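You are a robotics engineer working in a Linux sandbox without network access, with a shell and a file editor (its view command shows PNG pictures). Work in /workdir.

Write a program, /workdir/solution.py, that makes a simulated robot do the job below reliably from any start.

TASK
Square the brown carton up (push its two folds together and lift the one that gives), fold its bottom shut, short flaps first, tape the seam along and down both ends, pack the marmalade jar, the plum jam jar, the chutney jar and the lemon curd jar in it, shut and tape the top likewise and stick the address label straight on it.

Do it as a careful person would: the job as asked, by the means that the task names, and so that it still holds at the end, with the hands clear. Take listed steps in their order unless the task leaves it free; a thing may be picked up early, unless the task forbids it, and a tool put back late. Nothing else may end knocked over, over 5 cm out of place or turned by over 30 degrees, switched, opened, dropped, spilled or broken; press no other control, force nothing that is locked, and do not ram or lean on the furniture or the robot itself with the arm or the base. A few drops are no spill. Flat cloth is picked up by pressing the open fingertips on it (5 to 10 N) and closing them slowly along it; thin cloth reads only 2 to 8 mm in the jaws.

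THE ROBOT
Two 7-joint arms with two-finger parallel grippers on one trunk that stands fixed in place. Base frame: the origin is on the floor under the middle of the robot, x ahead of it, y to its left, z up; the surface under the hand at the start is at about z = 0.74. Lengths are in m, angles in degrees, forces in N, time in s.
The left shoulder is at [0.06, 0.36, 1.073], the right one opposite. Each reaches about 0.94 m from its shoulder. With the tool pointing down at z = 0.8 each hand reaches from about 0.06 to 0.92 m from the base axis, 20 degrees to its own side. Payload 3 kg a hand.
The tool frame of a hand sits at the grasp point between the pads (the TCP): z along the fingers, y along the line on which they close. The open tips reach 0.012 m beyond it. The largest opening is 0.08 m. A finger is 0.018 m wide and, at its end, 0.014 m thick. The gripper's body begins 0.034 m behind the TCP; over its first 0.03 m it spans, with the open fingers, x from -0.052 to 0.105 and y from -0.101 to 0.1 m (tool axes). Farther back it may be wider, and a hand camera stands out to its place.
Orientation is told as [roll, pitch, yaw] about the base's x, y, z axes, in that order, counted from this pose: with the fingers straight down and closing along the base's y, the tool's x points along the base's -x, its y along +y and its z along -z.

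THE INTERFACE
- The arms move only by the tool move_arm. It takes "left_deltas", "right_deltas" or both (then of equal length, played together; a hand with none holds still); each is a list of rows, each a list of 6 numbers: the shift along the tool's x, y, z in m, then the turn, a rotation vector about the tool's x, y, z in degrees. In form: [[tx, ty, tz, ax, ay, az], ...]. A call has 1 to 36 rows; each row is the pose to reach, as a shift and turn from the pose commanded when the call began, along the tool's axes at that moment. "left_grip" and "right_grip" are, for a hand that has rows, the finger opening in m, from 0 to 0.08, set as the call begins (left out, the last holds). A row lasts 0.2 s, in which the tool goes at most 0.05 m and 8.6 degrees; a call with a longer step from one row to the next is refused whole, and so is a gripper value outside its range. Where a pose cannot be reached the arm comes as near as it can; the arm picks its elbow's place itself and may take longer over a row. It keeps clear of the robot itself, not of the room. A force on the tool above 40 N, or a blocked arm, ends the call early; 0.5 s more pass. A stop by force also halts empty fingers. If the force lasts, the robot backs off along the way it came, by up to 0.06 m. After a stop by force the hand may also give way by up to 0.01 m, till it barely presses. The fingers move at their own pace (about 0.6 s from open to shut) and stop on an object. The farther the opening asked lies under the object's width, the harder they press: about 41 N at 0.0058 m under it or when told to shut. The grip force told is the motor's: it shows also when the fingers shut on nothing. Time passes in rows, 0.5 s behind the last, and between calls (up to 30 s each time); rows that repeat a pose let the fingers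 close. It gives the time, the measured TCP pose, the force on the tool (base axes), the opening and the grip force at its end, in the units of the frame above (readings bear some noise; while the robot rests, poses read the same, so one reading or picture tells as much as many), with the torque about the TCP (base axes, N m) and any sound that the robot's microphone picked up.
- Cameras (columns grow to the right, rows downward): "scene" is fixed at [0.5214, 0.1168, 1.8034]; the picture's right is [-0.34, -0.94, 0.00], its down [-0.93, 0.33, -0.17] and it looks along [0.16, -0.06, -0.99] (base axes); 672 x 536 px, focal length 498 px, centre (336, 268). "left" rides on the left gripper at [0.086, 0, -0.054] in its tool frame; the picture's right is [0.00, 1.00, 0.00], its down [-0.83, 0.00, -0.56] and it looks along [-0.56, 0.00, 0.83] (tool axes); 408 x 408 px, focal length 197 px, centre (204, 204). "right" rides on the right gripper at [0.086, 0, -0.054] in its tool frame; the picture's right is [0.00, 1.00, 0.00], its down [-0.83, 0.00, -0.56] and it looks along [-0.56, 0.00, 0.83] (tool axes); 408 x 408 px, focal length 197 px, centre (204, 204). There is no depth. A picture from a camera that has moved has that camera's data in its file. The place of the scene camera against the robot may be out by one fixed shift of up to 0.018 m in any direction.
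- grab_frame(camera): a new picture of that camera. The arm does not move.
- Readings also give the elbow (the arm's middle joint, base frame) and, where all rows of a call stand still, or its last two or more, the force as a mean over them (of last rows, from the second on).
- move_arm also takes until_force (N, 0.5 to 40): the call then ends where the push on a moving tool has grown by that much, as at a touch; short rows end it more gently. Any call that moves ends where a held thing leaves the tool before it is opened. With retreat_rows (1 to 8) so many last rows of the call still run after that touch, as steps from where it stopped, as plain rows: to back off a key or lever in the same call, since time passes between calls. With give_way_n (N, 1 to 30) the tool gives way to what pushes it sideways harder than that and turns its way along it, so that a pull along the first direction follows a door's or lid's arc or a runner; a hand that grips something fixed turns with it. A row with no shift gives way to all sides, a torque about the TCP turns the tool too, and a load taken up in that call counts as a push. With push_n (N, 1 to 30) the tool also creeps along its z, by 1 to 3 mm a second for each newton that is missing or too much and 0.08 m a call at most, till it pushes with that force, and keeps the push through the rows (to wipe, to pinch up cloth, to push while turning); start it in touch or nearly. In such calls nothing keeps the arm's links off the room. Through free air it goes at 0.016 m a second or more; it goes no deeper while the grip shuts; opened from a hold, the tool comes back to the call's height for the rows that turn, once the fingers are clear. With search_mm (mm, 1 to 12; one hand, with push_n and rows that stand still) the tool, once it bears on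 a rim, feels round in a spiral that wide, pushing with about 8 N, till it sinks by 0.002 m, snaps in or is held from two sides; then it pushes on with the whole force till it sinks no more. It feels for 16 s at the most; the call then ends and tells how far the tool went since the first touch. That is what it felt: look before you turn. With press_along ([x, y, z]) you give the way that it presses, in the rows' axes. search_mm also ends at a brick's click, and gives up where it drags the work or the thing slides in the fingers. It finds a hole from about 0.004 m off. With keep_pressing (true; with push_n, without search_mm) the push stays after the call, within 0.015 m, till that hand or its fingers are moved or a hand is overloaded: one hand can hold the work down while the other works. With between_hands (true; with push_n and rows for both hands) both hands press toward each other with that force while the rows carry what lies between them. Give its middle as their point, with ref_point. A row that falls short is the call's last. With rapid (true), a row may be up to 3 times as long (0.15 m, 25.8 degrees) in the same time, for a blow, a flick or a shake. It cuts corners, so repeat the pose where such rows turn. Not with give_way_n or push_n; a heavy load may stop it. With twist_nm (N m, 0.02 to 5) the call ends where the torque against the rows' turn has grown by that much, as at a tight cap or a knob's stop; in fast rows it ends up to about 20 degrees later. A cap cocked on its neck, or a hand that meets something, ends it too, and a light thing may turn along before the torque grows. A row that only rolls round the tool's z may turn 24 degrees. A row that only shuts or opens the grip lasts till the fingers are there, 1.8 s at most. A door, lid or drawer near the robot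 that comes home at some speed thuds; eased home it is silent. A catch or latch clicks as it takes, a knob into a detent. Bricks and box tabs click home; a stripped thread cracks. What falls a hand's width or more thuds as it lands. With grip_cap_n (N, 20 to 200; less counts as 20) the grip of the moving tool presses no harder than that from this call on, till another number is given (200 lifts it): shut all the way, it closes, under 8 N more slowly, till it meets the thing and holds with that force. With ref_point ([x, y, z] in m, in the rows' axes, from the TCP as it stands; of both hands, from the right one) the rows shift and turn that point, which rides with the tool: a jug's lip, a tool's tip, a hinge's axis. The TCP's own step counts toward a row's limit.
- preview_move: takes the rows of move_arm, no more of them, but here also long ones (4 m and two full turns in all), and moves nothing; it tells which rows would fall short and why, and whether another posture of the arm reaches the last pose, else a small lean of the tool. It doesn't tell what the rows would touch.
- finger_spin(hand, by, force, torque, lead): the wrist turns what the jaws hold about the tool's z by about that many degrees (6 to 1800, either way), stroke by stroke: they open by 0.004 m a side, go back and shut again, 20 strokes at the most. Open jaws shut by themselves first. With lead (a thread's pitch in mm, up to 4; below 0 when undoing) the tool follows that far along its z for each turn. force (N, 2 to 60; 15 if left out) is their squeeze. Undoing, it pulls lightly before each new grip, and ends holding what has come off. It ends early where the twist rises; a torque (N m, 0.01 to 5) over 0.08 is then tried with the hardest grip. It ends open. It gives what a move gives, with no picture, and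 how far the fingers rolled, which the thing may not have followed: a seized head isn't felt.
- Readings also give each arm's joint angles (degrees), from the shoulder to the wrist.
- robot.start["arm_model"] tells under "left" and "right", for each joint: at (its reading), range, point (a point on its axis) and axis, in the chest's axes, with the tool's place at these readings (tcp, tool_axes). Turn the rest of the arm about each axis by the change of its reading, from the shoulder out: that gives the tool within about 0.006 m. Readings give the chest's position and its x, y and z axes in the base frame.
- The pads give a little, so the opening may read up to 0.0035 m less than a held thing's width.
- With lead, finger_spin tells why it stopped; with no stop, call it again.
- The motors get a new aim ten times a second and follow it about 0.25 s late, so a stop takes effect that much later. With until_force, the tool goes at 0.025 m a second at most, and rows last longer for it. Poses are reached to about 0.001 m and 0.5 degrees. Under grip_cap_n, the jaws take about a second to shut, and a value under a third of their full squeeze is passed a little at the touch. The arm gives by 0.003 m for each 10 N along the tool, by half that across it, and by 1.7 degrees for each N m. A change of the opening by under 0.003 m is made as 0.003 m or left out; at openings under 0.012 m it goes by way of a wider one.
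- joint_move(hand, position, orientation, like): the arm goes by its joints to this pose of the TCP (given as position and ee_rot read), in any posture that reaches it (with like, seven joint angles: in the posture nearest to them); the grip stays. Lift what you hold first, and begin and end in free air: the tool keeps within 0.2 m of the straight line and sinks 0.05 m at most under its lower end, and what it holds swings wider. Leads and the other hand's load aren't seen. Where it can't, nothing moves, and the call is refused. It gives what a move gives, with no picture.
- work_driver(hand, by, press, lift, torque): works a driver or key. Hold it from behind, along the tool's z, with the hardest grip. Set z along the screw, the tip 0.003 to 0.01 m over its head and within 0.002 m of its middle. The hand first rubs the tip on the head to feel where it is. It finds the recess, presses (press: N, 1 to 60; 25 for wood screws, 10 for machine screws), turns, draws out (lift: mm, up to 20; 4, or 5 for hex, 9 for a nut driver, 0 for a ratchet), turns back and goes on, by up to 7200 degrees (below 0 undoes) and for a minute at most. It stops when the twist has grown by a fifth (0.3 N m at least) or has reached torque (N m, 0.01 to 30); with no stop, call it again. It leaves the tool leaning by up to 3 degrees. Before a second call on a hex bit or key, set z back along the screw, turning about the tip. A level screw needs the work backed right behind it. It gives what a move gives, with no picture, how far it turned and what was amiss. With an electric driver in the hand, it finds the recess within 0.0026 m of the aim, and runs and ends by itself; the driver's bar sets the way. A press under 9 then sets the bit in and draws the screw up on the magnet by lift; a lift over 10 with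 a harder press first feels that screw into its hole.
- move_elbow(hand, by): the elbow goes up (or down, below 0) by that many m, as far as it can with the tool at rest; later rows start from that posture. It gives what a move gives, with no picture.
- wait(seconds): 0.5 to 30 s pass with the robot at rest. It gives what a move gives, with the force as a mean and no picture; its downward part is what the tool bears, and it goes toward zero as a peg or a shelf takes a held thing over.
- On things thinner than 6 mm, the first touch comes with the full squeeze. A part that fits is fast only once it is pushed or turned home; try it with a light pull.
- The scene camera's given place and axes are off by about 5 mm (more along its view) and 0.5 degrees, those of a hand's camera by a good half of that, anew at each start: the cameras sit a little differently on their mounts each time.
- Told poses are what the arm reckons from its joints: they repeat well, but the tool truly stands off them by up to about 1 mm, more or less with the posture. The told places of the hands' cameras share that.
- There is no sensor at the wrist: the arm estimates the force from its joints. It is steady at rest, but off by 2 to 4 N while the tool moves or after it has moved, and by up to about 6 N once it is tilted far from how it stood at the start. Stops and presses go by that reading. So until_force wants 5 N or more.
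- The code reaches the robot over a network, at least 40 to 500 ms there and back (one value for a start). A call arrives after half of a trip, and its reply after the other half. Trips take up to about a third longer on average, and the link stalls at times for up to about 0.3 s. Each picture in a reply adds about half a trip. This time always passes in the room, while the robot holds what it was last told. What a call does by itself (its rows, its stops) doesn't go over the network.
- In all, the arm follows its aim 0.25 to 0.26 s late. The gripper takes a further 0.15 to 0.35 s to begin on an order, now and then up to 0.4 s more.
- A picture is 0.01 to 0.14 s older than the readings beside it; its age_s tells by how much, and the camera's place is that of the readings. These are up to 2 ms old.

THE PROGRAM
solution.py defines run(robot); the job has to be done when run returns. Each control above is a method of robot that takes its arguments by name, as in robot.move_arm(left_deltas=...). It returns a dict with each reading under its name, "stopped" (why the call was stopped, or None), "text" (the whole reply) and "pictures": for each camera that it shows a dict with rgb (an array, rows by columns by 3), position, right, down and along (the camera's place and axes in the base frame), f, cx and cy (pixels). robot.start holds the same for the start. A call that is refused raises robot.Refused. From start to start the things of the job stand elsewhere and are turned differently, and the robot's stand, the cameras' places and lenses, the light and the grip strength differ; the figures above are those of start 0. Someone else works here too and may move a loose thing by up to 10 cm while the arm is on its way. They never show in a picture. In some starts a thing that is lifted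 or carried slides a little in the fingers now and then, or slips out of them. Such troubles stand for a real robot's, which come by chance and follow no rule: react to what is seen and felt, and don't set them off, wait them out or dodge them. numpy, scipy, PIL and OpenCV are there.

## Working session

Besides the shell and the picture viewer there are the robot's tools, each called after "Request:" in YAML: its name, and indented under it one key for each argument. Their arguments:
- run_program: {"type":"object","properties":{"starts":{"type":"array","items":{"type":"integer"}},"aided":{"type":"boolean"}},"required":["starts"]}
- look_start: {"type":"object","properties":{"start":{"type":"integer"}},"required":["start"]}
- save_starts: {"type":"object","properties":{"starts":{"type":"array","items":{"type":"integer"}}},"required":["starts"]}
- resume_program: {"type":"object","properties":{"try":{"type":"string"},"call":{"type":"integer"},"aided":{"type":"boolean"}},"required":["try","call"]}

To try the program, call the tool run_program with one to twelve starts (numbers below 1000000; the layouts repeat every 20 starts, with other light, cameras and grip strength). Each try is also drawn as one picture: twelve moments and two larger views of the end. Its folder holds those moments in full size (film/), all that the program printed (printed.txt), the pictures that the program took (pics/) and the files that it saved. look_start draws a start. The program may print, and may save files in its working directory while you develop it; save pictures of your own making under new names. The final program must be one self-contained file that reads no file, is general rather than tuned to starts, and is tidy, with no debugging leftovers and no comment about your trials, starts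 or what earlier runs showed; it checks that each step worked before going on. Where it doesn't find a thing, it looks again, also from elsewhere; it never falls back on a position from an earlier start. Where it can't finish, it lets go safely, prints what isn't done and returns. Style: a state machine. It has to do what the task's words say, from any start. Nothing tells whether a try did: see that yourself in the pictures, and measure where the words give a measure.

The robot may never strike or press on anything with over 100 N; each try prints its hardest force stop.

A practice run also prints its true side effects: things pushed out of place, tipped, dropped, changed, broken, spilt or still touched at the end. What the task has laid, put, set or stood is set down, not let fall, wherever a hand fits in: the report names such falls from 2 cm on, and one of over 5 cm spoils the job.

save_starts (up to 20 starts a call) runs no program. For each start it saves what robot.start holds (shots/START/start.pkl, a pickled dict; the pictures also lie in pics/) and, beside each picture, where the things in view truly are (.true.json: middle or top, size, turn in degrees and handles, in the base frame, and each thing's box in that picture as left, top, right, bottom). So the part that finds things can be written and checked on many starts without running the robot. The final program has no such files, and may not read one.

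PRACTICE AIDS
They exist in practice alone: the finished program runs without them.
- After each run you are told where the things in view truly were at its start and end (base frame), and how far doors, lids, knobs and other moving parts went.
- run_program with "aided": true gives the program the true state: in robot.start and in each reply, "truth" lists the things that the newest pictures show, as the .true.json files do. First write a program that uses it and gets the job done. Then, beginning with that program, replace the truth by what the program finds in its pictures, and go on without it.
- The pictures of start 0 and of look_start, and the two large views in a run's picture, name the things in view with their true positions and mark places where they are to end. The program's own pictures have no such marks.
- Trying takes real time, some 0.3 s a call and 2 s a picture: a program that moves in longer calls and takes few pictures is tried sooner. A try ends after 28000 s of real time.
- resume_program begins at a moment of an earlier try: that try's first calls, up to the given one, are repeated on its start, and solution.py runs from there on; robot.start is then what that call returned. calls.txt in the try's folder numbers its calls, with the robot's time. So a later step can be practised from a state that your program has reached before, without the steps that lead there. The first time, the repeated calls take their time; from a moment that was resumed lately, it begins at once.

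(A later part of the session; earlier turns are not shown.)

```bash
cd /workdir; sed -n 330,600p src/h_job.py; cat spy.py; cat dev.py
```

```text
        arms.go('left', above(straddling_near(carton, 10), .06), straddling_near(carton, 10), grip=STRADDLE)
        arms.go('left', *(straddling_near(carton, angle) for angle in sweep(20, 86)), step=.015)
        arms.press('left', 18, keep_pressing=True)
        arms.let_up('right', .03)
        arms.go('right', moved(arms.aim['right'], .12 * (UP + carton.place.u)))
        return 'take_gun'

    def hold_down(self):
        """Presses both long flaps shut with the left hand and keeps them so."""
        arms, carton = self.arms, self.carton
        arms.travel(straddling(carton, .12), None if self.loads else PARKED['right'], (.07, None))
        arms.go('left', straddling(carton, .065))
        arms.go('left', straddling(carton, .025), step=.012)
        arms.go('left', straddling(carton, .002), step=.006, grip=.05)
        arms.press('left', 18, keep_pressing=True)
        return 'lay_tape' if self.loads else 'take_gun'

    # ------------------------------------------------------------ tape

    def take_gun(self):
        """Lifts the gun in a light grip, so that it droops till its handle rests against the hand."""
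        arms = self.arms

        def find(picture, near):
            found = (locate([picture], GUN, near, reach, swing) for reach, swing in ((.03, 12), (.3, 180)))
            return next((place for place, quality in found if quality > .25), None)
        place = self.home_in('right', 'tape gun', self.room.gun, lambda gun: above(gun_at_rest(gun), .14), find)
        self.room.gun, self.gun_home = place, self.gun_home or place
        arms.go('right', above(gun_at_rest(place), .03), grip=.06)
        arms.go('right', gun_at_rest(place), step=.015)
        if not .017 < arms.grip('right', 0, rows=6, grip_cap_n=20) < .028:
            raise Setback('the handle is not between the fingers')
        self.droop = USUAL_DROOP
        self.loads['right'] = gun_at_rest(self.gun_home)
        arms.go('right', *[above(gun_at_rest(place), .11)] * 3, step=.02)
        arms.go('right', above(gun_at_rest(place), .3), grip=0, grip_cap_n=200)
        return 'lay_tape'

    def held_carton(self):
        """The carton as the left camera sees it from close by, while that hand holds it shut."""
        shut, picture = replace(self.carton, flaps=(90, 90, 90, 90)), self.look('left')
        place, score = candidates([picture], shut.shape, shut.place, .024, 6, .0015, BROAD)[0]
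        if score < .26 * agreement([picture], shut.shape, place)[1]:
            raise Setback('the carton is not under the left hand')
        return replace(self.carton, place=place) if place.distance(shut.place) > .005 else self.carton

    def lay_tape(self):
        """Rolls tape from just left of the seam's middle to the right end, and down that end."""
        arms = self.arms
        carton = self.carton = self.held_carton()

        def roller(u, z, pitch):
            return taping(carton, u, z, pitch, self.droop)
        arms.go('right', roller(.25, .1, 55), roller(.1, .07, 55))
        self.centre_gun()
        arms.go('right', roller(-.02, .028, 55), step=.007)
        if not arms.touch('right', -UP, .028):
            raise Setback('the roller does not meet the top')
        self.expect(flaps=(90, 90, 90, 90), tape=tuple({*carton.tape, 1}))
        z = (arms.aim['right'][0] - roller(0, 0, 55)[0])[2] - .004
        arms.go('right', roller(-.02, z, 55), roller(-.02, z, 55), roller(.097, z, 55), step=.008)
        arms.go('right', roller(.105, .03, 50), roller(.136, .02, 25), roller(.136, -.002, 12), step=.012, twist=6)
        if not arms.touch('right', -carton.place.u, .034):
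            raise Setback('the roller does not meet the end wall')
        u = (arms.aim['right'][0] - roller(0, 0, 12)[0]) @ carton.place.u - .005
        arms.go('right', roller(u, -.002, 12), roller(u, -.002, 12), roller(u, -.05, 12), step=.005)
        arms.go('right', roller(.14, -.05, 12), roller(.22, -.02, 35), roller(.28, .06, 55), step=.025, twist=6)
        arms.let_up('left', .08)
        return 'inspect'

    def centre_gun(self):
        """Brings the roller over the seam. The left camera sees from its tape how far the gun has drooped."""
        place = self.carton.place
        for _ in range(6):
            self.arms.go('right', taping(self.carton, -.02, .04, 55, self.droop))
            face = [place.at(-.032, 0, self.carton.rim + z) for z in np.arange(.034, .06, .002)]
            offset, clearness = band(self.look('left'), 'tape', face, place.w, TAPE_WIDTH)
            if clearness > .5 and abs(offset) < .004:
                return
            error = math.degrees(offset / (GUN_ROLLER - GUN_HANDLE)[0]) if clearness > .5 else 11
            self.droop = (self.droop - error + 8) % 52 - 8
        raise Setback('the gun does not come over the seam')

    def tidy_gun(self):
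        """Brings a gun that has slipped out of the hand back to its place."""
        self.take_gun()
        return 'return_gun'

    def make_room(self):
        """Sets the gun a little aside for a while, because the flat carton is hemmed in."""
        self.take_gun()
        self.room.gun = replace(self.gun_home, y=self.gun_home.y - .05)
        self.loads['right'] = gun_at_rest(self.room.gun)
        self.put_back('right')
        return 'inspect'

    def return_gun(self):
        self.put_back('right')
        self.room.gun, self.gun_home = self.gun_home, None
        return 'inspect'

    def put_back(self, hand):
        """Sets what a hand holds down where it was taken from."""
        arms, pose = self.arms, self.loads[hand]
        arms.travel(**{hand: above(pose, .27)})
        arms.go(hand, above(pose, .11))
        arms.go(hand, above(pose, .01), step=.012)
        arms.touch(hand, -UP, .013, step=.002)
        arms.grip(hand, .06)
        del self.loads[hand]
        arms.go(hand, above(pose, .2))
        arms.park(hand)

    # ------------------------------------------------------------ jars

    def sight_jar(self):
        """Hovers over the next jar, taking those that stand first. Gives its name and where it is."""
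        room, place = self.room, self.carton.place
        if not room.jars:
            raise Setback('a jar is missing from the carton')
        name = min(room.jars, key=lambda name: room.jars[name].lying)
        taboo = room.blocks(name) + [Block(place, END, WIDTH / 2, 1), Block(Place(), room.edge, 2, 1)]

        def hover(jar):
            return jar.at(z=.91), down(place.yaw + 90)
        self.arms.travel(above(hover(room.jars[name]), .09), PARKED['right'])
        room.jars[name] = self.home_in('left', name + ' jar', room.jars[name], hover,
                                       lambda picture, near: find_jar(picture, near, taboo))
        return name, room.jars[name]

    def lift_jar(self, pose, opening):
        arms = self.arms
        arms.travel(above(pose, .12))
        arms.go('left', above(pose, .035), grip=opening)
        arms.go('left', pose, step=.012)
        if not .041 < arms.grip('left', 0) < .058:
            raise Setback('the jar is not between the fingers')
        self.loads['left'] = pose
        arms.go('left', above(pose, .05), above(pose, .16), step=.03)

    def lower_jar(self, pose, opening):
        arms = self.arms
        arms.travel(above(pose, .145))
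        arms.go('left', above(pose, .05))
        arms.go('left', above(pose, .01), step=.012)
        arms.touch('left', -UP, .016, step=.002)
        arms.grip('left', opening)
        del self.loads['left']
        arms.go('left', backed(arms.aim['left'], .04), above(backed(arms.aim['left'], .04), .11), step=.03)

    def pack(self):
        """Takes the next jar by its lid and lowers it into a free slot till the hand meets the rim."""
        carton = self.carton
        name, jar = self.sight_jar()
        if jar.lying:
            return 'right_jar' if all(other.lying for other in self.room.jars.values()) else 'pack'
        axes = down(carton.place.yaw + 90)
        self.lift_jar((jar.at(z=JAR_TOP - .003), axes), .068)
        self.lower_jar((carton.place.at(*self.free_slots[0], carton.rim - .031), axes), .056)
        del self.room.jars[name]
        return 'inspect'

    def right_jar(self):
        """Stands a fallen jar up. It is first carried by its ends to where there is room, and turned to suit."""
        name, jar = self.sight_jar()
        if not jar.lying:
            return 'pack'
        spot = self.room.jars[name] = self.room.free_spot(name)
        askew = wrap(jar.yaw - spot.yaw, 180)
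        jar, swing = replace(jar, yaw=spot.yaw + askew), -askew
        if jar.distance(spot) < .03 and abs(askew) < 20:
            self.arms.travel(across_jar(jar, .14))
            if shows_lid(self.look('left'), jar):
                self.lift_jar(across_jar(jar), OPEN)
                self.lower_jar(righting_jar(spot), OPEN)
                self.arms.park('left')
                return 'pack'
            swing += math.copysign(180, askew)
        yaw = jar.yaw - 180 - math.copysign(90, askew)
        self.lift_jar((jar.at(z=JAR_AXIS + .02), down(yaw)), OPEN)
        self.lower_jar((spot.at(z=JAR_AXIS + .02), down(yaw + swing)), OPEN)
        return 'right_jar'

    # ------------------------------------------------------------ label

    def take_label(self):
        """Pinches the label's free end and peels it off the feeder."""
        arms = self.arms

        def find(picture, near):
            place, quality = locate([picture], LABEL, near, .12, 30)
            return place if quality > .27 else None
        arms.park(*HANDS)
        label = self.room.label = self.home_in('left', 'label', self.room.label,
                                               lambda place: (place.at(-.03, z=.98), down(place.yaw)), find)
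        pinch = backed(pinching(label.at(.023 - LABEL_LENGTH / 2, z=LABEL_HEIGHT), label.yaw), .012)
        arms.go('left', above(backed(pinch, .06), .1), backed(pinch, .04), grip=.04)
        arms.go('left', pinch, above(pinch, .014), step=.012)
        self.has_label = True
        arms.grip('left', 0)
        arms.go('left', above(backed(pinch, .03), .032), step=.008)
        arms.go('left', above(backed(pinch, .06), .088), pinching(label.at(-.1, z=1.03), label.yaw, 20), step=.02)
        if arms.gap('left') == 0 and find(self.look('left'), label):
            self.has_label = False
            raise Setback('the label is still on the feeder')
        return 'stick_label'

    def stick_label(self):
        """Lays the label from its far end on, which the right hand pins while the left one lets go."""
        self.find_carton(['right'])
        arms, carton = self.arms, self.carton
        u = carton.place.u
        arms.travel(lowering_label(carton, .18), dabbing(carton, .13, 0, .1), (None, 0))
        arms.go('left', lowering_label(carton, .12))
        self.has_label = False
        arms.go('left', lowering_label(carton, .088), step=.015)
        arms.go('left', *(lowering_label(carton, height) for height in (.07, .05, .03)), step=.006)
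        self.dab(.04, 0)
        arms.grip('left', .012, rows=3)
        arms.go('left', moved(arms.aim['left'], UP * .008 - u * .02), moved(arms.aim['left'], UP * .03 - u * .05), step=.006)
        arms.go('left', moved(arms.aim['left'], UP * .12 - u * .08))
        for spot in ((0, 0), (-.04, -.018), (-.04, .018)):
            arms.go('right', above(arms.aim['right'], .015))
            self.dab(*spot)
        arms.go('right', above(arms.aim['right'], .1))
        return 'inspect'

    def dab(self, u, w):
        self.arms.go('right', dabbing(self.carton, u, w, .015), step=.03)
        if not self.arms.touch('right', -UP, .025):
            raise Setback('the fingers do not meet the top')

    # ------------------------------------------------------------ trouble

    def recover(self):
        """Frees the hands, so that a fresh look can tell how to go on."""
        arms = self.arms
        arms.accept(*HANDS)
        self.loads = {hand: pose for hand, pose in self.loads.items() if arms.grip(hand, 0) > .012}
        for hand in reversed(HANDS):
            with suppress(OutOfReach):
                if hand not in self.loads and not (hand == 'left' and self.has_label):
                    arms.grip(hand, min(OPEN, arms.gap(hand) + .012), rows=2)
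                    arms.go(hand, backed(arms.aim[hand], .03), step=.01)
            with suppress(OutOfReach):
                arms.go(hand, above(arms.aim[hand], max(.02, 1.06 - arms.aim[hand][0][2])), step=.03)
        for hand in list(self.loads):
            self.put_back(hand)
        arms.park(*HANDS)
        return 'stick_label' if self.has_label else 'inspect' if self.guesses else 'survey'

    def give_up(self):
        with suppress(Setback, self.robot.Refused):
            self.recover()
            if self.has_label:
                self.arms.go('left', pinching(self.room.label.at(-.1, z=LABEL_HEIGHT + .09), self.room.label.yaw))
                self.arms.grip('left', OPEN)
                self.arms.park('left')
        print('Not done:', ', '.join(STAGES[self.stage:]))


def run(robot):
    Job(robot).run()


# ==== development harness (not part of the program)
import pickle as _pk, traceback as _tb, time as _time
def _true(T):
    """what the truth list says of the carton"""
    o={}
    for k in('bottom','top'):
        P=[T.get('brown carton %s %s flap'%(s,k)) for s in('front','back','left','right')]
        for a,b in((0,1),(2,3)):
            if P[a] and P[b] and 'pivot' in P[a]:
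                o.setdefault(k+'_c',np.round((np.array(P[a]['pivot'])+P[b]['pivot'])/2,4).tolist())
        for p in P[:2]:
            if p and 'axis' in p: o['yaw']=round(wrap(math.degrees(math.atan2(p['axis'][1],p['axis'][0]))+90,180)-90,1)
        o[k]=[p and round(p['now']) for p in P]
    for n,s in(('left wall',0),('right wall',0),('back wall',1)):
        if 'brown carton '+n in T: v=T['brown carton '+n]['now']; o['skew']=round(180-v if s else v)
    return o
class _Spy:
    def __init__(s,r,n=0):
        s.r=r; s.start=r.start; s.Refused=r.Refused; s.log=[]; s.last=r.start; s.T={}; s.tag=''; s.n=n; s.out=open('trace.txt','w',buffering=1)
    def say(s,*a): print(*a,file=s.out)
    def __getattr__(s,k):
        f=getattr(s.r,k)
        def g(**a):
            try: x=f(**a)
            except s.r.Refused as e: s.say('  REFUSED',k,e); raise
            s.n+=1
            if k!='preview_move' and k!='grab_frame':
                s.last=x; s.T={}
                hs=[h for h in('left','right') if h+'_deltas' in a or a.get('hand')==h]
                s.say('   %d t%.1f %s'%(s.n,x['t'],k[0]),*['%s %s F%s g%.4f q%s'%(h[0].upper(),np.round(x[h+'_position'],3).tolist(),x[h+'_ft_force'],x[h+'_finger_gap'],[round(q) for q in x[h+'_joint angles']]) for h in hs],
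                      *[l for l in x['text'].split('\n') if 'heard' in l or 'out of reach' in l],('STOP '+x['stopped'][:200]) if x['stopped'] else '')
            if k=='grab_frame':
                T={t['name']:t for t in x.get('truth') or []}; s.T.update(T); h=a['camera']
                s.log.append(dict(cam=h,t=s.last['t'],truth=T,tag=s.tag,n=s.n,shot=dict(x['pictures'][h]),reading={q:v for q,v in s.last.items() if q.startswith(('left_','right_'))},
                                  guesses=[(g.place.x,g.place.y,g.place.yaw,g.standing,g.sealed,g.skew,g.flaps,g.tape) for g in s.job.guesses]))
                _pk.dump(s.log[-1],open('shot_%03d.pkl'%s.n,'wb'))
            return x
        return g
def _plain(v):
    if isinstance(v,Carton): return ('Carton',[_plain(getattr(v,k)) for k in('place','standing','sealed','skew','flaps','tape')])
    if isinstance(v,Jar): return ('Jar',[v.x,v.y,v.yaw,v.lying])
    if isinstance(v,Place): return ('Place',[v.x,v.y,v.yaw])
    if isinstance(v,Room): return ('Room',[_plain(getattr(v,k)) for k in('edge','leaflet','tray','label','gun','jars')])
    if isinstance(v,dict): return ('dict',{k:_plain(x) for k,x in v.items()})
    if isinstance(v,list): return ('list',[_plain(x) for x in v])
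    return ('raw',v)
def _rich(p):
    k,v=p
    if k=='Place': return Place(*v)
    if k=='Jar': return Jar(*v)
    if k in('Carton','Room'): return globals()[k](*map(_rich,v))
    if k=='dict': return {a:_rich(x) for a,x in v.items()}
    return [_rich(x) for x in v] if k=='list' else v
def _show(c): return '(%.4f %.4f %.1f) %s%s skew %.0f flaps %s'%(c.place.x,c.place.y,c.place.yaw,'standing' if c.standing else 'lying',' sealed' if c.sealed else '',c.skew,np.round(c.flaps).astype(int).tolist()+['T']*bool(c.tape)+list(c.tape))
class _Halt(Exception): pass
def _drive(robot,resume=None,until=None,setbacks=3,first=None):
    snap=resume and _pk.load(open('/workdir/runs/%s/state_%03d.pkl'%resume,'rb'))
    spy=_Spy(robot,resume[1] if resume else 0)
    if snap: spy.start=dict(snap['reading'],pictures={'right':None}); spy.last=snap['reading']
    job=spy.job=Job(spy)
    if snap:
        vars(job).update(_rich(snap['job'])); job.arms.aim=snap['aim']; job.history.pop()
        if job.room: job.room.jars={k:v if isinstance(v,Jar) else Jar(v.x,v.y) for k,v in job.room.jars.items()}
        first=[first or snap['state']]; real=job.survey
        job.survey=lambda:first.pop() if first else real()
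    G=globals()
    def logged(name,show):
        f=G[name]
        def g(*a,**k):
            t=_time.time(); r=f(*a,**k); spy.say('  .',name,show(r,*a),'%.1fs'%(_time.time()-t)); return r
        G[name]=g
    logged('recognise',lambda r,*a:'%s q%.3f\n       true %s'%(_show(r[0]),r[1],_true(spy.T)))
    _loc=G['locate']; _ja=G['jar_at']
    logged('locate',lambda r,*a:'(%.4f %.4f %.1f) q%.2f'%(r[0].x,r[0].y,r[0].yaw,r[1]))
    def jar_at(*a):
        l=G['locate']; G['locate']=_loc
        try: r=_ja(*a)
        finally: G['locate']=l
        if r[1]>.19: spy.say('  . locate (%.4f %.4f %.1f) q%.2f %s'%(r[0].x,r[0].y,r[0].yaw,r[1],'LYING'*r[0].lying))
        return r
    G['jar_at']=jar_at; logged('shows_lid',lambda r,*a:r)
    logged('band',lambda r,*a:np.round(r,4)); logged('taped',lambda r,*a:(a[2],r))
    depth=[0]; _hc=job.held_carton
    def hc(): r=_hc(); spy.say('  . held',_show(r),_true(spy.T).get('top_c')); return r
    job.held_carton=hc
    def watch(name):
        f=getattr(job,name)
        def g(*a,**kw):
            if not depth[0]:
                spy.tag=name; spy.say('== %s call %d t%.0f'%(name,spy.n,spy.last['t']))
                _pk.dump(dict(state=name,aim=job.arms.aim,reading={k:v for k,v in job.arms.reading.items() if k not in('pictures','truth')},
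                              job=_plain({k:v for k,v in vars(job).items() if k not in('robot','arms','first_view') and not callable(v)})),open('state_%03d.pkl'%spy.n,'wb'))
                if until and until(name,job) or name=='recover' and sum(h[0]=='recover' for h in job.history)>setbacks: raise _Halt(name)
            depth[0]+=1
            try: return f(*a,**kw)
            except Setback as e: spy.say('  SETBACK',e); raise
            finally: depth[0]-=1
        setattr(job,name,g)
    for name in 'survey inspect shove turn_round square stand tumble fold_short fold_long spread_long spread_short shut_top hold_down take_gun lay_tape tidy_gun make_room return_gun pack right_jar right_gun take_label stick_label recover'.split():
        if not(snap and name=='survey') and hasattr(job,name): watch(name)
    try: job.run()
    except _Halt as e: print('halted at',e,'call',spy.n)
    except Exception: spy.say(_tb.format_exc()); print(_tb.format_exc()[-600:])
    print(' '.join(h[0] for h in job.history if h[0]!='inspect'))
import glob,pickle,json,sys,numpy as np,cv2
from PIL import Image
def build():
    src=''.join(open(f).read() for f in sorted(glob.glob('/workdir/src/*.py'))); open('/workdir/job.py','w').write(src)
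build()
sys.path.insert(0,'/workdir')
from job import *
CAM=vec(.086,0,-.054); CAX=np.array([[0,1,0],[-.8268,0,-.5625],[-.5625,0,.8268]])
def shot(name):
    d=json.load(open(name+'.json')); d['rgb']=np.array(Image.open(name+'.png').convert('RGB')); return d
def toolof(s):
    R=np.array([s['right'],s['down'],s['along']]).T@CAX; return vec(*s['position'])-R@CAM,R
def things(n):
    T={}
    for f in sorted(glob.glob('/workdir/shots/%d/pics/*.true.json'%n)):
        for t in json.load(open(f))['things']: T[t['name']]=t
    return T
def pic(name,gap=.08,cal=None,gains=None):
    s=shot(name); c=shot(cal) if cal else s; m=mount_error(c)
    if gains is None:
        p=Picture(c,toolof(c),.08,m,1); X,Y=np.meshgrid(np.arange(.56,.75,.01),np.arange(-.6,.5,.01)); P=np.stack([X,Y,0*X+TABLE],-1)
        gains=WOOD/np.median(p.sample(p.rgb,P)[p.sample(p.clear,P)>.9],0)
    return Picture(s,toolof(s),gap,m,gains)
def sheet(ims,n=4,out='/workdir/v/a.png'):
    ims=[np.uint8(np.clip(i if i.ndim==3 else np.dstack([i*255]*3),0,255)) for i in ims]
    while len(ims)%n: ims.append(0*ims[0])
    Image.fromarray(np.vstack([np.hstack(ims[i:i+n]) for i in range(0,len(ims),n)])).save(out)
def solution(tail):
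    open('/workdir/solution.py','w').write(open('/workdir/job.py').read()+open('/workdir/spy.py').read()+tail)
def records(d):
    L=pickle.load(open(d+'/log.pkl','rb')); fs=[f[:-5] for f in sorted(glob.glob(d+'/pics/*.json'),key=lambda f:int(f.split('/')[-1].split('_')[0])) if not f.split('/')[-1].startswith('000') and not f.endswith('.true.json')]
    for e,f in zip(L,fs): e['file']=f
    return L
def rec(d,n): return pickle.load(open('/workdir/runs/%s/shot_%03d.pkl'%(d,n),'rb'))
def toolr(r,h): return vec(*r[h+'_position']),Rotation.from_euler('xyz',r[h+'_ee_rot'],degrees=True).as_matrix()@DOWNWARD
def cams(d):
    c={}
    for f in sorted(glob.glob('/workdir/runs/%s/state_*.pkl'%d))[::-1][:1]:
        c={h:v[1] for h,v in pickle.load(open(f,'rb'))['job'][1]['cameras'][1].items()}
    for n in shots(d)[:2] if len(c)<2 else ():
        e=rec(d,n); c.setdefault(e['cam'],calibration(e['shot'],toolr(e['reading'],e['cam'])))
    return c
def P(d,n):
    e=rec(d,n); h=e['cam']; r=e['reading']
    tool=vec(*r[h+'_position']),Rotation.from_euler('xyz',r[h+'_ee_rot'],degrees=True).as_matrix()@DOWNWARD
    return Picture(e['shot'],tool,r[h+'_finger_gap'],*cams(d)[h])
def G(d,n): return [Carton(Place(*g[:3]),*g[3:]) for g in rec(d,n)['guesses']]
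def draw(p,c,scale=1):
    im=cv2.resize(np.uint8(np.clip(p.rgb,0,255)),None,fx=scale,fy=scale,interpolation=cv2.INTER_CUBIC).copy()
    if c is None: return im
    sh,pl=(c.shape,c.place) if isinstance(c,Carton) else c
    ax,o=turn(UP,pl.yaw),pl.at(z=0); m=sh.seen_from((p.eye-o)@ax); x,y=p.project(o+m[:,:3]@ax.T)
    for a,b in zip(x,y):
        if abs(a)<999 and abs(b)<999: cv2.circle(im,(int((a+.5)*scale),int((b+.5)*scale)),1,(0,0,255),-1)
    return im
def shots(d):
    import os
    return sorted(int(f[5:8]) for f in os.listdir('/workdir/runs/'+d) if f.startswith('shot_'))
def raw(d,n): return rec(d,n)['shot']['rgb']
```

```bash
cd /workdir; python3 -c "import dev" && cp job.py solution.py && cp job.py job_075.py && python3 -m pyflakes solution.py 2>&1 | head; awk 'length>130' solution.py | wc -l; cat an.py; cat tr.sh
```

```text
python3.13: No module named pyflakes
3
"""anomalies in the traces of some runs"""
import sys,glob,re,math
for d in sorted(sum([glob.glob('/workdir/runs/%s*'%a) for a in sys.argv[1:]],[]),key=lambda d:(d.split('/')[-1][:3],int(d.split('start')[1]))):
    try: L=open(d+'/trace.txt').read().split('\n')
    except: continue
    out=[]; st=''; call=0; locs=[]; qs=[]; gaps=[]
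    for i,l in enumerate(L):
        m=re.match(r'== (\w+) call (\d+)',l)
        if m: st,call=m[1],int(m[2]); locs=[]
        if 'SETBACK' in l or 'REFUSED' in l or 'Error' in l: out.append('%s@%d %s'%(st,call,re.sub(r' \(the readings.*|; the commanded.*','',l.strip())[8:110]))
        if 'thud' in l or 'crack' in l: out.append('%s@%d %s'%(st,call,re.search('heard.{0,25}',l)[0]))
        m=re.match(r'  \. locate \((\S+) (\S+) (\S+)\) q(\S+)',l)
        if m and st in('take_gun','tidy_gun','make_room','pack','take_label'):
            locs.append(l.split('locate')[1].strip())
            if len(locs)==2: out.append('%s@%d relook %s'%(st,call,locs))
        m=re.match(r'  \. recognise \((\S+) (\S+) (\S+)\).* q(\S+)',l)
        if m:
            qs.append(float(m[4])); t=L[i+1]
            y=re.search(r"'yaw': (\S+?),",t); c=re.search(r"_c': \[(\S+), (\S+), (\S+)\]",t)
            if y and c and 'standing' in l and float(m[4])>.08:
                e=math.hypot(float(c[1])-float(m[1]),float(c[2])-float(m[2])); a=(float(y[1])-float(m[3])+90)%180-90
                if e>.006 or abs(a)>2.5: out.append('%s@%d fit off %.3f %.1f'%(st,call,e,a))
        if 'taped' in l and 'False' in l: out.append('%s@%d %s'%(st,call,l.strip()))
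    print(d.split('/')[-1],'minq %.2f'%min(qs or [0]),*out,sep='\n   ' if out else ' ')
#!/bin/bash
# tr.sh dir from [to] : compact trace between calls
awk -v a=$2 -v b=${3:-9999} '/^==/{n=$4} /^   [0-9]/{n=$1} n>=a&&n<=b' runs/$1/trace.txt | sed 's/STOP stopped in row/STOP row/; s/: the force on the tool changed.*/ touch/; s/, /,/g; s/  */ /g' | cut -c1-${W:-170}
```

Request:
run_program:
  starts: [213,215,203,217,200,211,212,210,216,207]

```text
start 213: the program ran to its end; ended at 493 s after 217 calls; force stops 12, the hardest at 94 N; side effects: parcel gun is still touched; parcel front bottom is still touched; picture: runs/075_start213/film.png
truly, at the start (base frame, m): brown carton middle [0.518, -0.041, 0.742], turned -106.0 degrees; marmalade jar middle [0.431, 0.357, 0.771], turned -113.0 degrees; brown carton inside top [0.475, -0.028, 0.818], turned -106.0 degrees; plum jam jar middle [0.415, 0.277, 0.771], turned -104.0 degrees; chutney jar middle [0.512, 0.341, 0.771], turned -95.0 degrees; lemon curd jar middle [0.495, 0.26, 0.771], turned -86.0 degrees; address label middle [0.651, 0.201, 0.815], turned -80.0 degrees; red tray middle [0.463, 0.309, 0.746], turned -101.0 degrees; brown carton left wall middle [0.526, -0.012, 0.748], turned to 2.0 degrees (shut 90.0, open 0.0); brown carton left bottom flap middle [0.445, 0.012, 0.748], turned to 0.0 degrees (shut 90.0, open 0.0); brown carton front bottom flap middle [0.433, -0.015, 0.742], turned to 0.0 degrees (shut 90.0, open 0.0); brown carton back wall middle [0.475, -0.184, 0.751], turned to 178.0 degrees (shut 90.0, open 0.0); brown carton back bottom flap middle [0.39, -0.159, 0.751], turned to 0.0 degrees (shut 90.0, open 0.0); brown carton left top flap middle [0.608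, -0.036, 0.748], turned to 0.0 degrees (shut 90.0, open 0.0); brown carton front top flap middle [0.603, -0.066, 0.742], turned to 0.0 degrees (shut 90.0, open 0.0); brown carton back top flap middle [0.561, -0.21, 0.751], turned to 0.0 degrees (shut 90.0, open 0.0)
truly, at the end (base frame, m): brown carton middle [0.548, -0.235, 0.866], turned 66.0 degrees; marmalade jar middle [0.431, 0.357, 0.771], turned -113.0 degrees; brown carton inside top [0.478, -0.204, 0.911], turned 66.0 degrees; plum jam jar middle [0.415, 0.277, 0.771], turned -104.0 degrees; chutney jar middle [0.512, 0.341, 0.771], turned -95.0 degrees; lemon curd jar middle [0.495, 0.26, 0.771], turned -86.0 degrees; address label middle [0.651, 0.201, 0.815], turned -80.0 degrees; red tape gun middle [0.55, -0.394, 0.859], turned 2.0 degrees; brown carton left wall middle [0.435, -0.299, 0.866], turned to 88.2 degrees (shut 90.0, open 0.0); brown carton left top flap middle [0.434, -0.3, 0.782], turned to -1.3 degrees (shut 90.0, open 0.0); brown carton front bottom flap middle [0.513, -0.219, 0.917], turned to 90.2 degrees (shut 90.0, open 0.0); brown carton back bottom flap middle [0.445, -0.183, 0.917], turned to 90.2 degrees (shut 90.0, open 0.0); brown carton back wall middle [0.41, -0.168, 0.866], turned to 91.8 degrees (shut 90.0, open 0.0); brown carton right bottom flap middle [0.506, -0.138, 0.913], turned to 89.9 degrees (shut 90.0, open 0.0); brown carton back top flap middle [0.41, -0.168, 0.778], turned to 1.1 degrees (shut 90.0, open 0.0); brown carton right wall middle [0.523, -0.104, 0.866], turned to 88.2 degrees (shut 90.0, open 0.0)
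truly, parts that move: brown carton left wall turns from 90 (shut) to 0 (open) degrees: 2 at the start, 2 to 102.5 on the way, 88.2 at the end; brown carton left bottom flap turns from 90 (shut) to 0 (open) degrees: 0 at the start, 0 to 155.8 on the way, 89.9 at the end; brown carton front bottom flap turns from 90 (shut) to 0 (open) degrees: 0 at the start, -0.3 to 90.6 on the way, 90.2 at the end; brown carton back wall turns from 90 (shut) to 0 (open) degrees: 178 at the start, 77.5 to 178 on the way, 91.8 at the end; brown carton back bottom flap turns from 90 (shut) to 0 (open) degrees: 0 at the start, -14.6 to 90.6 on the way, 90.2 at the end; brown carton left top flap turns from 90 (shut) to 0 (open) degrees: 0 at the start, -1.4 to 0 on the way, -1.3 at the end; brown carton front top flap turns from 90 (shut) to 0 (open) degrees: 0 at the start, -1.6 to 1.6 on the way, 0.9 at the end; brown carton back top flap turns from 90 (shut) to 0 (open) degrees: 0 at the start, 0 to 5.7 on the way, 1.1 at the end
stand: the left hand cannot reach [ 0.37 -0.14  0.89]
take_gun: stopped in row 3 (right hand): the force on the tool passed its limit at 88 N (the readings are from after the stop); the commanded pose is now the measured one
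return_gun: stopped in row 4 (right hand): the force on the tool passed its limit at 86 N (the readings are from after the stop); the commanded pose is now the measured one
recover: stopped in row 4 (right hand): the force on the tool passed its limit at 94 N (the readings are from after the stop); the commanded pose is now the measured one
recover: stopped in row 4 (right hand): the force on the tool passed its limit at 76 N (the readings are from after the stop); the commanded pose is now the measured one
recover: stopped in row 4 (right hand): the force on the tool passed its limit at 61 N (the readings are from after the stop); the commanded pose is now the measured one
recover: stopped in row 4 (right hand): the force on the tool passed its limit at 86 N (the readings are from after the stop); the commanded pose is now the measured one
recover: stopped in row 4 (right hand): the force on the tool passed its limit at 46 N (the readings are from after the stop); the commanded pose is now the measured one
recover: stopped in row 4 (right hand): the force on the tool passed its limit at 48 N (the readings are from after the stop); the commanded pose is now the measured one
recover: stopped in row 4 (right hand): the force on the tool passed its limit at 45 N (the readings are from after the stop); the commanded pose is now the measured one
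recover: stopped in row 4 (right hand): the force on the tool passed its limit at 63 N (the readings are from after the stop); the commanded pose is now the measured one
recover: stopped in row 4 (right hand): the force on the tool passed its limit at 83 N (the readings are from after the stop); the commanded pose is now the measured one
Not done: fold and tape its bottom, pack the jars, shut and tape its top, stick the label on

start 215: the program ran to its end; ended at 978 s after 399 calls; force stops 0; side effects: none; picture: runs/075_start215/film.png
truly, at the start (base frame, m): marmalade jar middle [0.348, 0.191, 0.771], turned -121.0 degrees; brown carton inside top [0.37, -0.14, 0.818], turned -90.0 degrees; plum jam jar middle [0.322, 0.114, 0.771], turned -112.0 degrees; chutney jar middle [0.426, 0.165, 0.771], turned -103.0 degrees; lemon curd jar middle [0.4, 0.087, 0.771], turned -94.0 degrees; address label middle [0.539, 0.115, 0.815], turned -90.0 degrees; carton leaflet middle [0.76, -0.215, 0.873], turned -90.0 degrees; label feeder middle [0.565, 0.115, 0.777], turned -90.0 degrees; orange t-shirt middle [0.458, 0.514, 0.772], its own corners (two of the hem, then the upper outer ends) [[0.371, 0.507, 0.742], [0.444, 0.519, 0.741], [0.504, 0.416, 0.741], [0.4, 0.59, 0.741]], the middle of its top edge [0.546, 0.491, 0.742], 21% lying open; brown carton back top flap middle [0.504, -0.29, 0.751], turned to 0.0 degrees (shut 90.0, open 0.0); brown carton front top flap middle [0.504, -0.14, 0.742], turned to 0.0 degrees (shut 90.0, open 0.0); brown carton left top flap middle [0.5, -0.11, 0.748], turned to 0.0 degrees (shut 90.0, open 0.0); red tray middle [0.374, 0.139, 0.746], turned -109.0 degrees; brown carton back wall middle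 [0.415, -0.29, 0.751], turned to 178.0 degrees (shut 90.0, open 0.0); brown carton left wall middle [0.415, -0.11, 0.748], turned to 2.0 degrees (shut 90.0, open 0.0); brown carton back bottom flap middle [0.326, -0.29, 0.751], turned to 0.0 degrees (shut 90.0, open 0.0)
truly, at the end (base frame, m): brown carton middle [0.549, -0.259, 0.792], turned -125.0 degrees; address label middle [0.509, -0.235, 0.845], turned 145.0 degrees; red tape gun middle [0.449, -0.533, 0.769], turned 11.0 degrees; label feeder middle [0.565, 0.115, 0.777], turned -90.0 degrees; red tray middle [0.374, 0.139, 0.746], turned -109.0 degrees; brown carton right top flap middle [0.445, -0.272, 0.839], turned to 90.0 degrees (shut 90.0, open 0.0); brown carton right wall middle [0.423, -0.303, 0.792], turned to 88.9 degrees (shut 90.0, open 0.0); brown carton front top flap middle [0.517, -0.237, 0.843], turned to 90.3 degrees (shut 90.0, open 0.0); brown carton left top flap middle [0.525, -0.16, 0.839], turned to 90.0 degrees (shut 90.0, open 0.0); yellow tea towel middle [0.588, -0.787, 0.768], its own corners [[0.585, -0.83, 0.741], [0.556, -0.908, 0.741], [0.638, -0.792, 0.741], [0.634, -0.652, 0.741]], 19% lying open; brown carton left wall middle [0.547, -0.129, 0.792], turned to 88.9 degrees (shut 90.0, open 0.0); brown carton back top flap middle [0.453, -0.195, 0.843], turned to 90.3 degrees (shut 90.0, open 0.0); brown carton back wall middle [0.422, -0.173, 0.792], turned to 91.1 degrees (shut 90.0, open 0.0)
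truly, parts that move: brown carton back top flap turns from 90 (shut) to 0 (open) degrees: 0 at the start, -126.2 to 90.3 on the way, 90.3 at the end; brown carton front top flap turns from 90 (shut) to 0 (open) degrees: 0 at the start, -131.4 to 90.3 on the way, 90.3 at the end; brown carton left top flap turns from 90 (shut) to 0 (open) degrees: 0 at the start, -132.9 to 118.7 on the way, 90 at the end; brown carton back wall turns from 90 (shut) to 0 (open) degrees: 178 at the start, 76.7 to 178 on the way, 91.1 at the end; brown carton left wall turns from 90 (shut) to 0 (open) degrees: 2 at the start, 2 to 103.3 on the way, 88.9 at the end; brown carton back bottom flap turns from 90 (shut) to 0 (open) degrees: 0 at the start, -12.3 to 90.3 on the way, 90 at the end; brown carton left bottom flap turns from 90 (shut) to 0 (open) degrees: 0 at the start, 0 to 160 on the way, 89.7 at the end; brown carton front bottom flap turns from 90 (shut) to 0 (open) degrees: 0 at the start, -0.8 to 90.3 on the way, 90 at the end
take_gun: stopped in row 8 (right hand): the held thing left the tool; the commanded pose is now the measured one
The carton is packed, taped and labelled.

start 203: the program ran to its end; ended at 747 s after 366 calls; force stops 0; side effects: none; picture: runs/075_start203/film.png
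truly, at the start (base frame, m): brown carton middle [0.536, -0.194, 0.742], turned -95.0 degrees; marmalade jar middle [0.429, 0.154, 0.771], turned -98.0 degrees; brown carton inside top [0.491, -0.19, 0.818], turned -95.0 degrees; plum jam jar middle [0.434, 0.073, 0.771], turned -89.0 degrees; chutney jar middle [0.511, 0.159, 0.771], turned -80.0 degrees; lemon curd jar middle [0.516, 0.078, 0.771], turned -71.0 degrees; address label middle [0.663, 0.131, 0.815], turned -120.0 degrees; label feeder middle [0.686, 0.118, 0.777], turned -120.0 degrees; brown carton back top flap middle [0.612, -0.351, 0.751], turned to 0.0 degrees (shut 90.0, open 0.0); red tray middle [0.472, 0.116, 0.746], turned -86.0 degrees; brown carton front top flap middle [0.624, -0.202, 0.742], turned to 0.0 degrees (shut 90.0, open 0.0); brown carton left top flap middle [0.623, -0.171, 0.748], turned to 0.0 degrees (shut 90.0, open 0.0); carton leaflet middle [0.863, -0.251, 0.873], turned -88.0 degrees; brown carton back wall middle [0.523, -0.344, 0.751], turned to 178.0 degrees (shut 90.0, open 0.0); brown carton left wall middle [0.538, -0.164, 0.748], turned to 2.0 degrees (shut 90.0, open 0.0); orange t-shirt middle [0.559, 0.514, 0.772], its own corners (two of the hem, then the upper outer ends) [[0.471, 0.506, 0.742], [0.544, 0.519, 0.741], [0.604, 0.416, 0.741], [0.5, 0.59, 0.741]], the middle of its top edge [0.646, 0.491, 0.742], 21% lying open
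truly, at the end (base frame, m): brown carton middle [0.537, -0.264, 0.792], turned -119.0 degrees; address label middle [0.498, -0.238, 0.845], turned 151.0 degrees; red tape gun middle [0.555, -0.565, 0.769], turned 10.0 degrees; red tray middle [0.472, 0.116, 0.746], turned -86.0 degrees; brown carton right top flap middle [0.435, -0.287, 0.839], turned to 90.0 degrees (shut 90.0, open 0.0); brown carton right wall middle [0.417, -0.32, 0.792], turned to 88.9 degrees (shut 90.0, open 0.0); brown carton front top flap middle [0.504, -0.245, 0.843], turned to 90.3 degrees (shut 90.0, open 0.0); label feeder middle [0.686, 0.118, 0.777], turned -120.0 degrees; brown carton left top flap middle [0.504, -0.168, 0.839], turned to 90.0 degrees (shut 90.0, open 0.0); brown carton left wall middle [0.522, -0.134, 0.792], turned to 88.9 degrees (shut 90.0, open 0.0); brown carton back top flap middle [0.435, -0.21, 0.843], turned to 90.3 degrees (shut 90.0, open 0.0)
truly, parts that move: brown carton back top flap turns from 90 (shut) to 0 (open) degrees: 0 at the start, -130.1 to 90.3 on the way, 90.3 at the end; brown carton front top flap turns from 90 (shut) to 0 (open) degrees: 0 at the start, -129.7 to 90.3 on the way, 90.3 at the end; brown carton left top flap turns from 90 (shut) to 0 (open) degrees: 0 at the start, -131.6 to 118.5 on the way, 90 at the end; brown carton back wall turns from 90 (shut) to 0 (open) degrees: 178 at the start, 77.3 to 178 on the way, 91.1 at the end; brown carton left wall turns from 90 (shut) to 0 (open) degrees: 2 at the start, 2 to 102.7 on the way, 88.9 at the end; brown carton back bottom flap turns from 90 (shut) to 0 (open) degrees: 0 at the start, -12.4 to 90.5 on the way, 90 at the end; brown carton left bottom flap turns from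 90 (shut) to 0 (open) degrees: 0 at the start, 0 to 163.3 on the way, 89.7 at the end; brown carton front bottom flap turns from 90 (shut) to 0 (open) degrees: 0 at the start, -1.1 to 90.5 on the way, 90 at the end
The carton is packed, taped and labelled.

start 217: the program ran to its end; ended at 908 s after 444 calls; force stops 0; side effects: none; picture: runs/075_start217/film.png
truly, at the start (base frame, m): brown carton middle [0.392, -0.244, 0.742], turned -100.0 degrees; marmalade jar middle [0.399, -0.045, 0.771], turned 75.0 degrees; brown carton inside top [0.348, -0.236, 0.818], turned -100.0 degrees; plum jam jar middle [0.403, 0.036, 0.771], turned 84.0 degrees; chutney jar middle [0.318, -0.041, 0.771], turned 93.0 degrees; lemon curd jar middle [0.322, 0.04, 0.771], turned 102.0 degrees; address label middle [0.541, 0.006, 0.815], turned -85.0 degrees; brown carton back top flap middle [0.453, -0.407, 0.751], turned to 0.0 degrees (shut 90.0, open 0.0); red tape gun middle [0.461, -0.624, 0.769], turned 6.0 degrees; brown carton back wall middle [0.366, -0.392, 0.751], turned to 178.0 degrees (shut 90.0, open 0.0); brown carton front top flap middle [0.479, -0.26, 0.742], turned to 0.0 degrees (shut 90.0, open 0.0); brown carton left top flap middle [0.481, -0.229, 0.748], turned to 0.0 degrees (shut 90.0, open 0.0); carton leaflet middle [0.791, -0.358, 0.873], turned -82.0 degrees; brown carton back bottom flap middle [0.278, -0.376, 0.751], turned to 0.0 degrees (shut 90.0, open 0.0); red tray middle [0.361, -0.002, 0.746], turned 87.0 degrees; label feeder middle [0.567, 0.008, 0.777], turned -85.0 degrees
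truly, at the end (base frame, m): brown carton middle [0.55, -0.285, 0.792], turned -120.0 degrees; address label middle [0.511, -0.258, 0.845], turned 151.0 degrees; red tape gun middle [0.47, -0.622, 0.769], turned 7.0 degrees; brown carton right top flap middle [0.448, -0.308, 0.839], turned to 90.0 degrees (shut 90.0, open 0.0); label feeder middle [0.567, 0.009, 0.777], turned -85.0 degrees; brown carton right wall middle [0.43, -0.341, 0.792], turned to 88.6 degrees (shut 90.0, open 0.0); brown carton front top flap middle [0.517, -0.266, 0.843], turned to 90.3 degrees (shut 90.0, open 0.0); red tray middle [0.36, -0.003, 0.746], turned 87.0 degrees; brown carton back top flap middle [0.448, -0.231, 0.843], turned to 90.3 degrees (shut 90.0, open 0.0); orange t-shirt middle [0.458, 0.414, 0.772], its own corners (two of the hem, then the upper outer ends) [[0.371, 0.407, 0.742], [0.444, 0.419, 0.741], [0.504, 0.316, 0.741], [0.4, 0.49, 0.741]], the middle of its top edge [0.546, 0.391, 0.742], 21% lying open; brown carton left top flap middle [0.517, -0.189, 0.839], turned to 90.0 degrees (shut 90.0, open 0.0); brown carton left wall middle [0.535, -0.155, 0.792], turned to 88.6 degrees (shut 90.0, open 0.0)
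truly, parts that move: brown carton back top flap turns from 90 (shut) to 0 (open) degrees: 0 at the start, -128.9 to 90.3 on the way, 90.3 at the end; brown carton back wall turns from 90 (shut) to 0 (open) degrees: 178 at the start, 77.4 to 178 on the way, 91.4 at the end; brown carton front top flap turns from 90 (shut) to 0 (open) degrees: 0 at the start, -131.1 to 90.3 on the way, 90.3 at the end; brown carton left top flap turns from 90 (shut) to 0 (open) degrees: 0 at the start, -132.7 to 118.7 on the way, 90 at the end; brown carton back bottom flap turns from 90 (shut) to 0 (open) degrees: 0 at the start, -14.7 to 90.3 on the way, 90 at the end; brown carton left wall turns from 90 (shut) to 0 (open) degrees: 2 at the start, 2 to 102.6 on the way, 88.6 at the end; brown carton front bottom flap turns from 90 (shut) to 0 (open) degrees: 0 at the start, -1 to 90.3 on the way, 90 at the end; brown carton left bottom flap turns from 90 (shut) to 0 (open) degrees: 0 at the start, 0 to 157.4 on the way, 89.7 at the end
lay_tape: the carton is not under the left hand
The carton is packed, taped and labelled.

start 200: the program ran to its end; ended at 1061 s after 434 calls; force stops 1, the hardest at 40 N; side effects: none; picture: runs/075_start200/film.png
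truly, at the start (base frame, m): brown carton middle [0.703, -0.175, 0.742], turned -79.0 degrees; marmalade jar middle [0.624, 0.238, 0.771], turned -119.0 degrees; brown carton inside top [0.66, -0.184, 0.818], turned -79.0 degrees; plum jam jar middle [0.6, 0.16, 0.771], turned -110.0 degrees; chutney jar middle [0.702, 0.214, 0.771], turned -101.0 degrees; lemon curd jar middle [0.678, 0.136, 0.771], turned -92.0 degrees; address label middle [0.847, 0.097, 0.815], turned -85.0 degrees; brown carton left bottom flap middle [0.614, -0.162, 0.748], turned to 0.0 degrees (shut 90.0, open 0.0); brown carton front bottom flap middle [0.616, -0.192, 0.742], turned to 0.0 degrees (shut 90.0, open 0.0); brown carton left wall middle [0.698, -0.146, 0.748], turned to 2.0 degrees (shut 90.0, open 0.0); red tray middle [0.651, 0.187, 0.746], turned -107.0 degrees; brown carton back bottom flap middle [0.645, -0.339, 0.751], turned to 0.0 degrees (shut 90.0, open 0.0); brown carton back wall middle [0.732, -0.322, 0.751], turned to 178.0 degrees (shut 90.0, open 0.0); brown carton left top flap middle [0.781, -0.13, 0.748], turned to 0.0 degrees (shut 90.0, open 0.0); brown carton front top flap middle [0.791, -0.158, 0.742], turned to 0.0 degrees (shut 90.0, open 0.0); brown carton back top flap middle [0.819, -0.306, 0.751], turned to 0.0 degrees (shut 90.0, open 0.0)
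truly, at the end (base frame, m): brown carton middle [0.681, -0.203, 0.792], turned -114.0 degrees; address label middle [0.634, -0.181, 0.845], turned 156.0 degrees; red tray middle [0.651, 0.187, 0.746], turned -107.0 degrees; brown carton left top flap middle [0.639, -0.11, 0.839], turned to 90.0 degrees (shut 90.0, open 0.0); brown carton back top flap middle [0.575, -0.158, 0.843], turned to 90.3 degrees (shut 90.0, open 0.0); brown carton right top flap middle [0.582, -0.235, 0.839], turned to 90.0 degrees (shut 90.0, open 0.0); brown carton right wall middle [0.566, -0.27, 0.792], turned to 89.0 degrees (shut 90.0, open 0.0); red tape gun middle [0.724, -0.52, 0.769], turned 7.0 degrees; brown carton left wall middle [0.654, -0.075, 0.792], turned to 89.0 degrees (shut 90.0, open 0.0); brown carton back wall middle [0.54, -0.142, 0.792], turned to 91.0 degrees (shut 90.0, open 0.0)
truly, parts that move: brown carton left bottom flap turns from 90 (shut) to 0 (open) degrees: 0 at the start, 0 to 157.1 on the way, 89.7 at the end; brown carton front bottom flap turns from 90 (shut) to 0 (open) degrees: 0 at the start, -1.5 to 90.5 on the way, 90 at the end; brown carton left wall turns from 90 (shut) to 0 (open) degrees: 2 at the start, 2 to 102.7 on the way, 89 at the end; brown carton back bottom flap turns from 90 (shut) to 0 (open) degrees: 0 at the start, -12.3 to 90.5 on the way, 90 at the end; brown carton back wall turns from 90 (shut) to 0 (open) degrees: 178 at the start, 77.3 to 178 on the way, 91 at the end; brown carton left top flap turns from 90 (shut) to 0 (open) degrees: 0 at the start, -131.1 to 118.8 on the way, 90 at the end; brown carton front top flap turns from 90 (shut) to 0 (open) degrees: 0 at the start, -130.5 to 90.3 on the way, 90.3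 at the end; brown carton back top flap turns from 90 (shut) to 0 (open) degrees: 0 at the start, -129.2 to 90.3 on the way, 90.3 at the end
turn_round: stopped in row 13 (left hand): the force on the tool passed its limit at 40 N (the readings are from after the stop); the commanded pose is now the measured one
The carton is packed, taped and labelled.

start 211: the program ran to its end; ended at 883 s after 407 calls; force stops 1, the hardest at 49 N; side effects: none; picture: runs/075_start211/film.png
truly, at the start (base frame, m): marmalade jar middle [0.348, 0.088, 0.771], turned -19.0 degrees; brown carton inside top [0.378, -0.33, 0.818], turned 2.0 degrees; plum jam jar middle [0.429, 0.078, 0.771], turned -10.0 degrees; chutney jar middle [0.358, 0.169, 0.771], turned -1.0 degrees; lemon curd jar middle [0.44, 0.159, 0.771], turned 8.0 degrees; address label middle [0.563, 0.066, 0.815], turned -97.0 degrees; brown carton back wall middle [0.526, -0.279, 0.751], turned to 178.0 degrees (shut 90.0, open 0.0); brown carton back bottom flap middle [0.53, -0.368, 0.751], turned to 0.0 degrees (shut 90.0, open 0.0); brown carton back top flap middle [0.522, -0.191, 0.751], turned to 0.0 degrees (shut 90.0, open 0.0); label feeder middle [0.588, 0.063, 0.777], turned -97.0 degrees; carton leaflet middle [0.807, -0.222, 0.873], turned -85.0 degrees; brown carton front bottom flap middle [0.38, -0.374, 0.742], turned to 0.0 degrees (shut 90.0, open 0.0); red tape gun middle [0.452, -0.537, 0.769], turned -14.0 degrees; brown carton left wall middle [0.346, -0.287, 0.748], turned to 2.0 degrees (shut 90.0, open 0.0); brown carton left bottom flap middle [0.35, -0.372, 0.748], turned to 0.0 degrees (shut 90.0, open 0.0); brown carton front top flap middle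 [0.373, -0.197, 0.742], turned to 0.0 degrees (shut 90.0, open 0.0)
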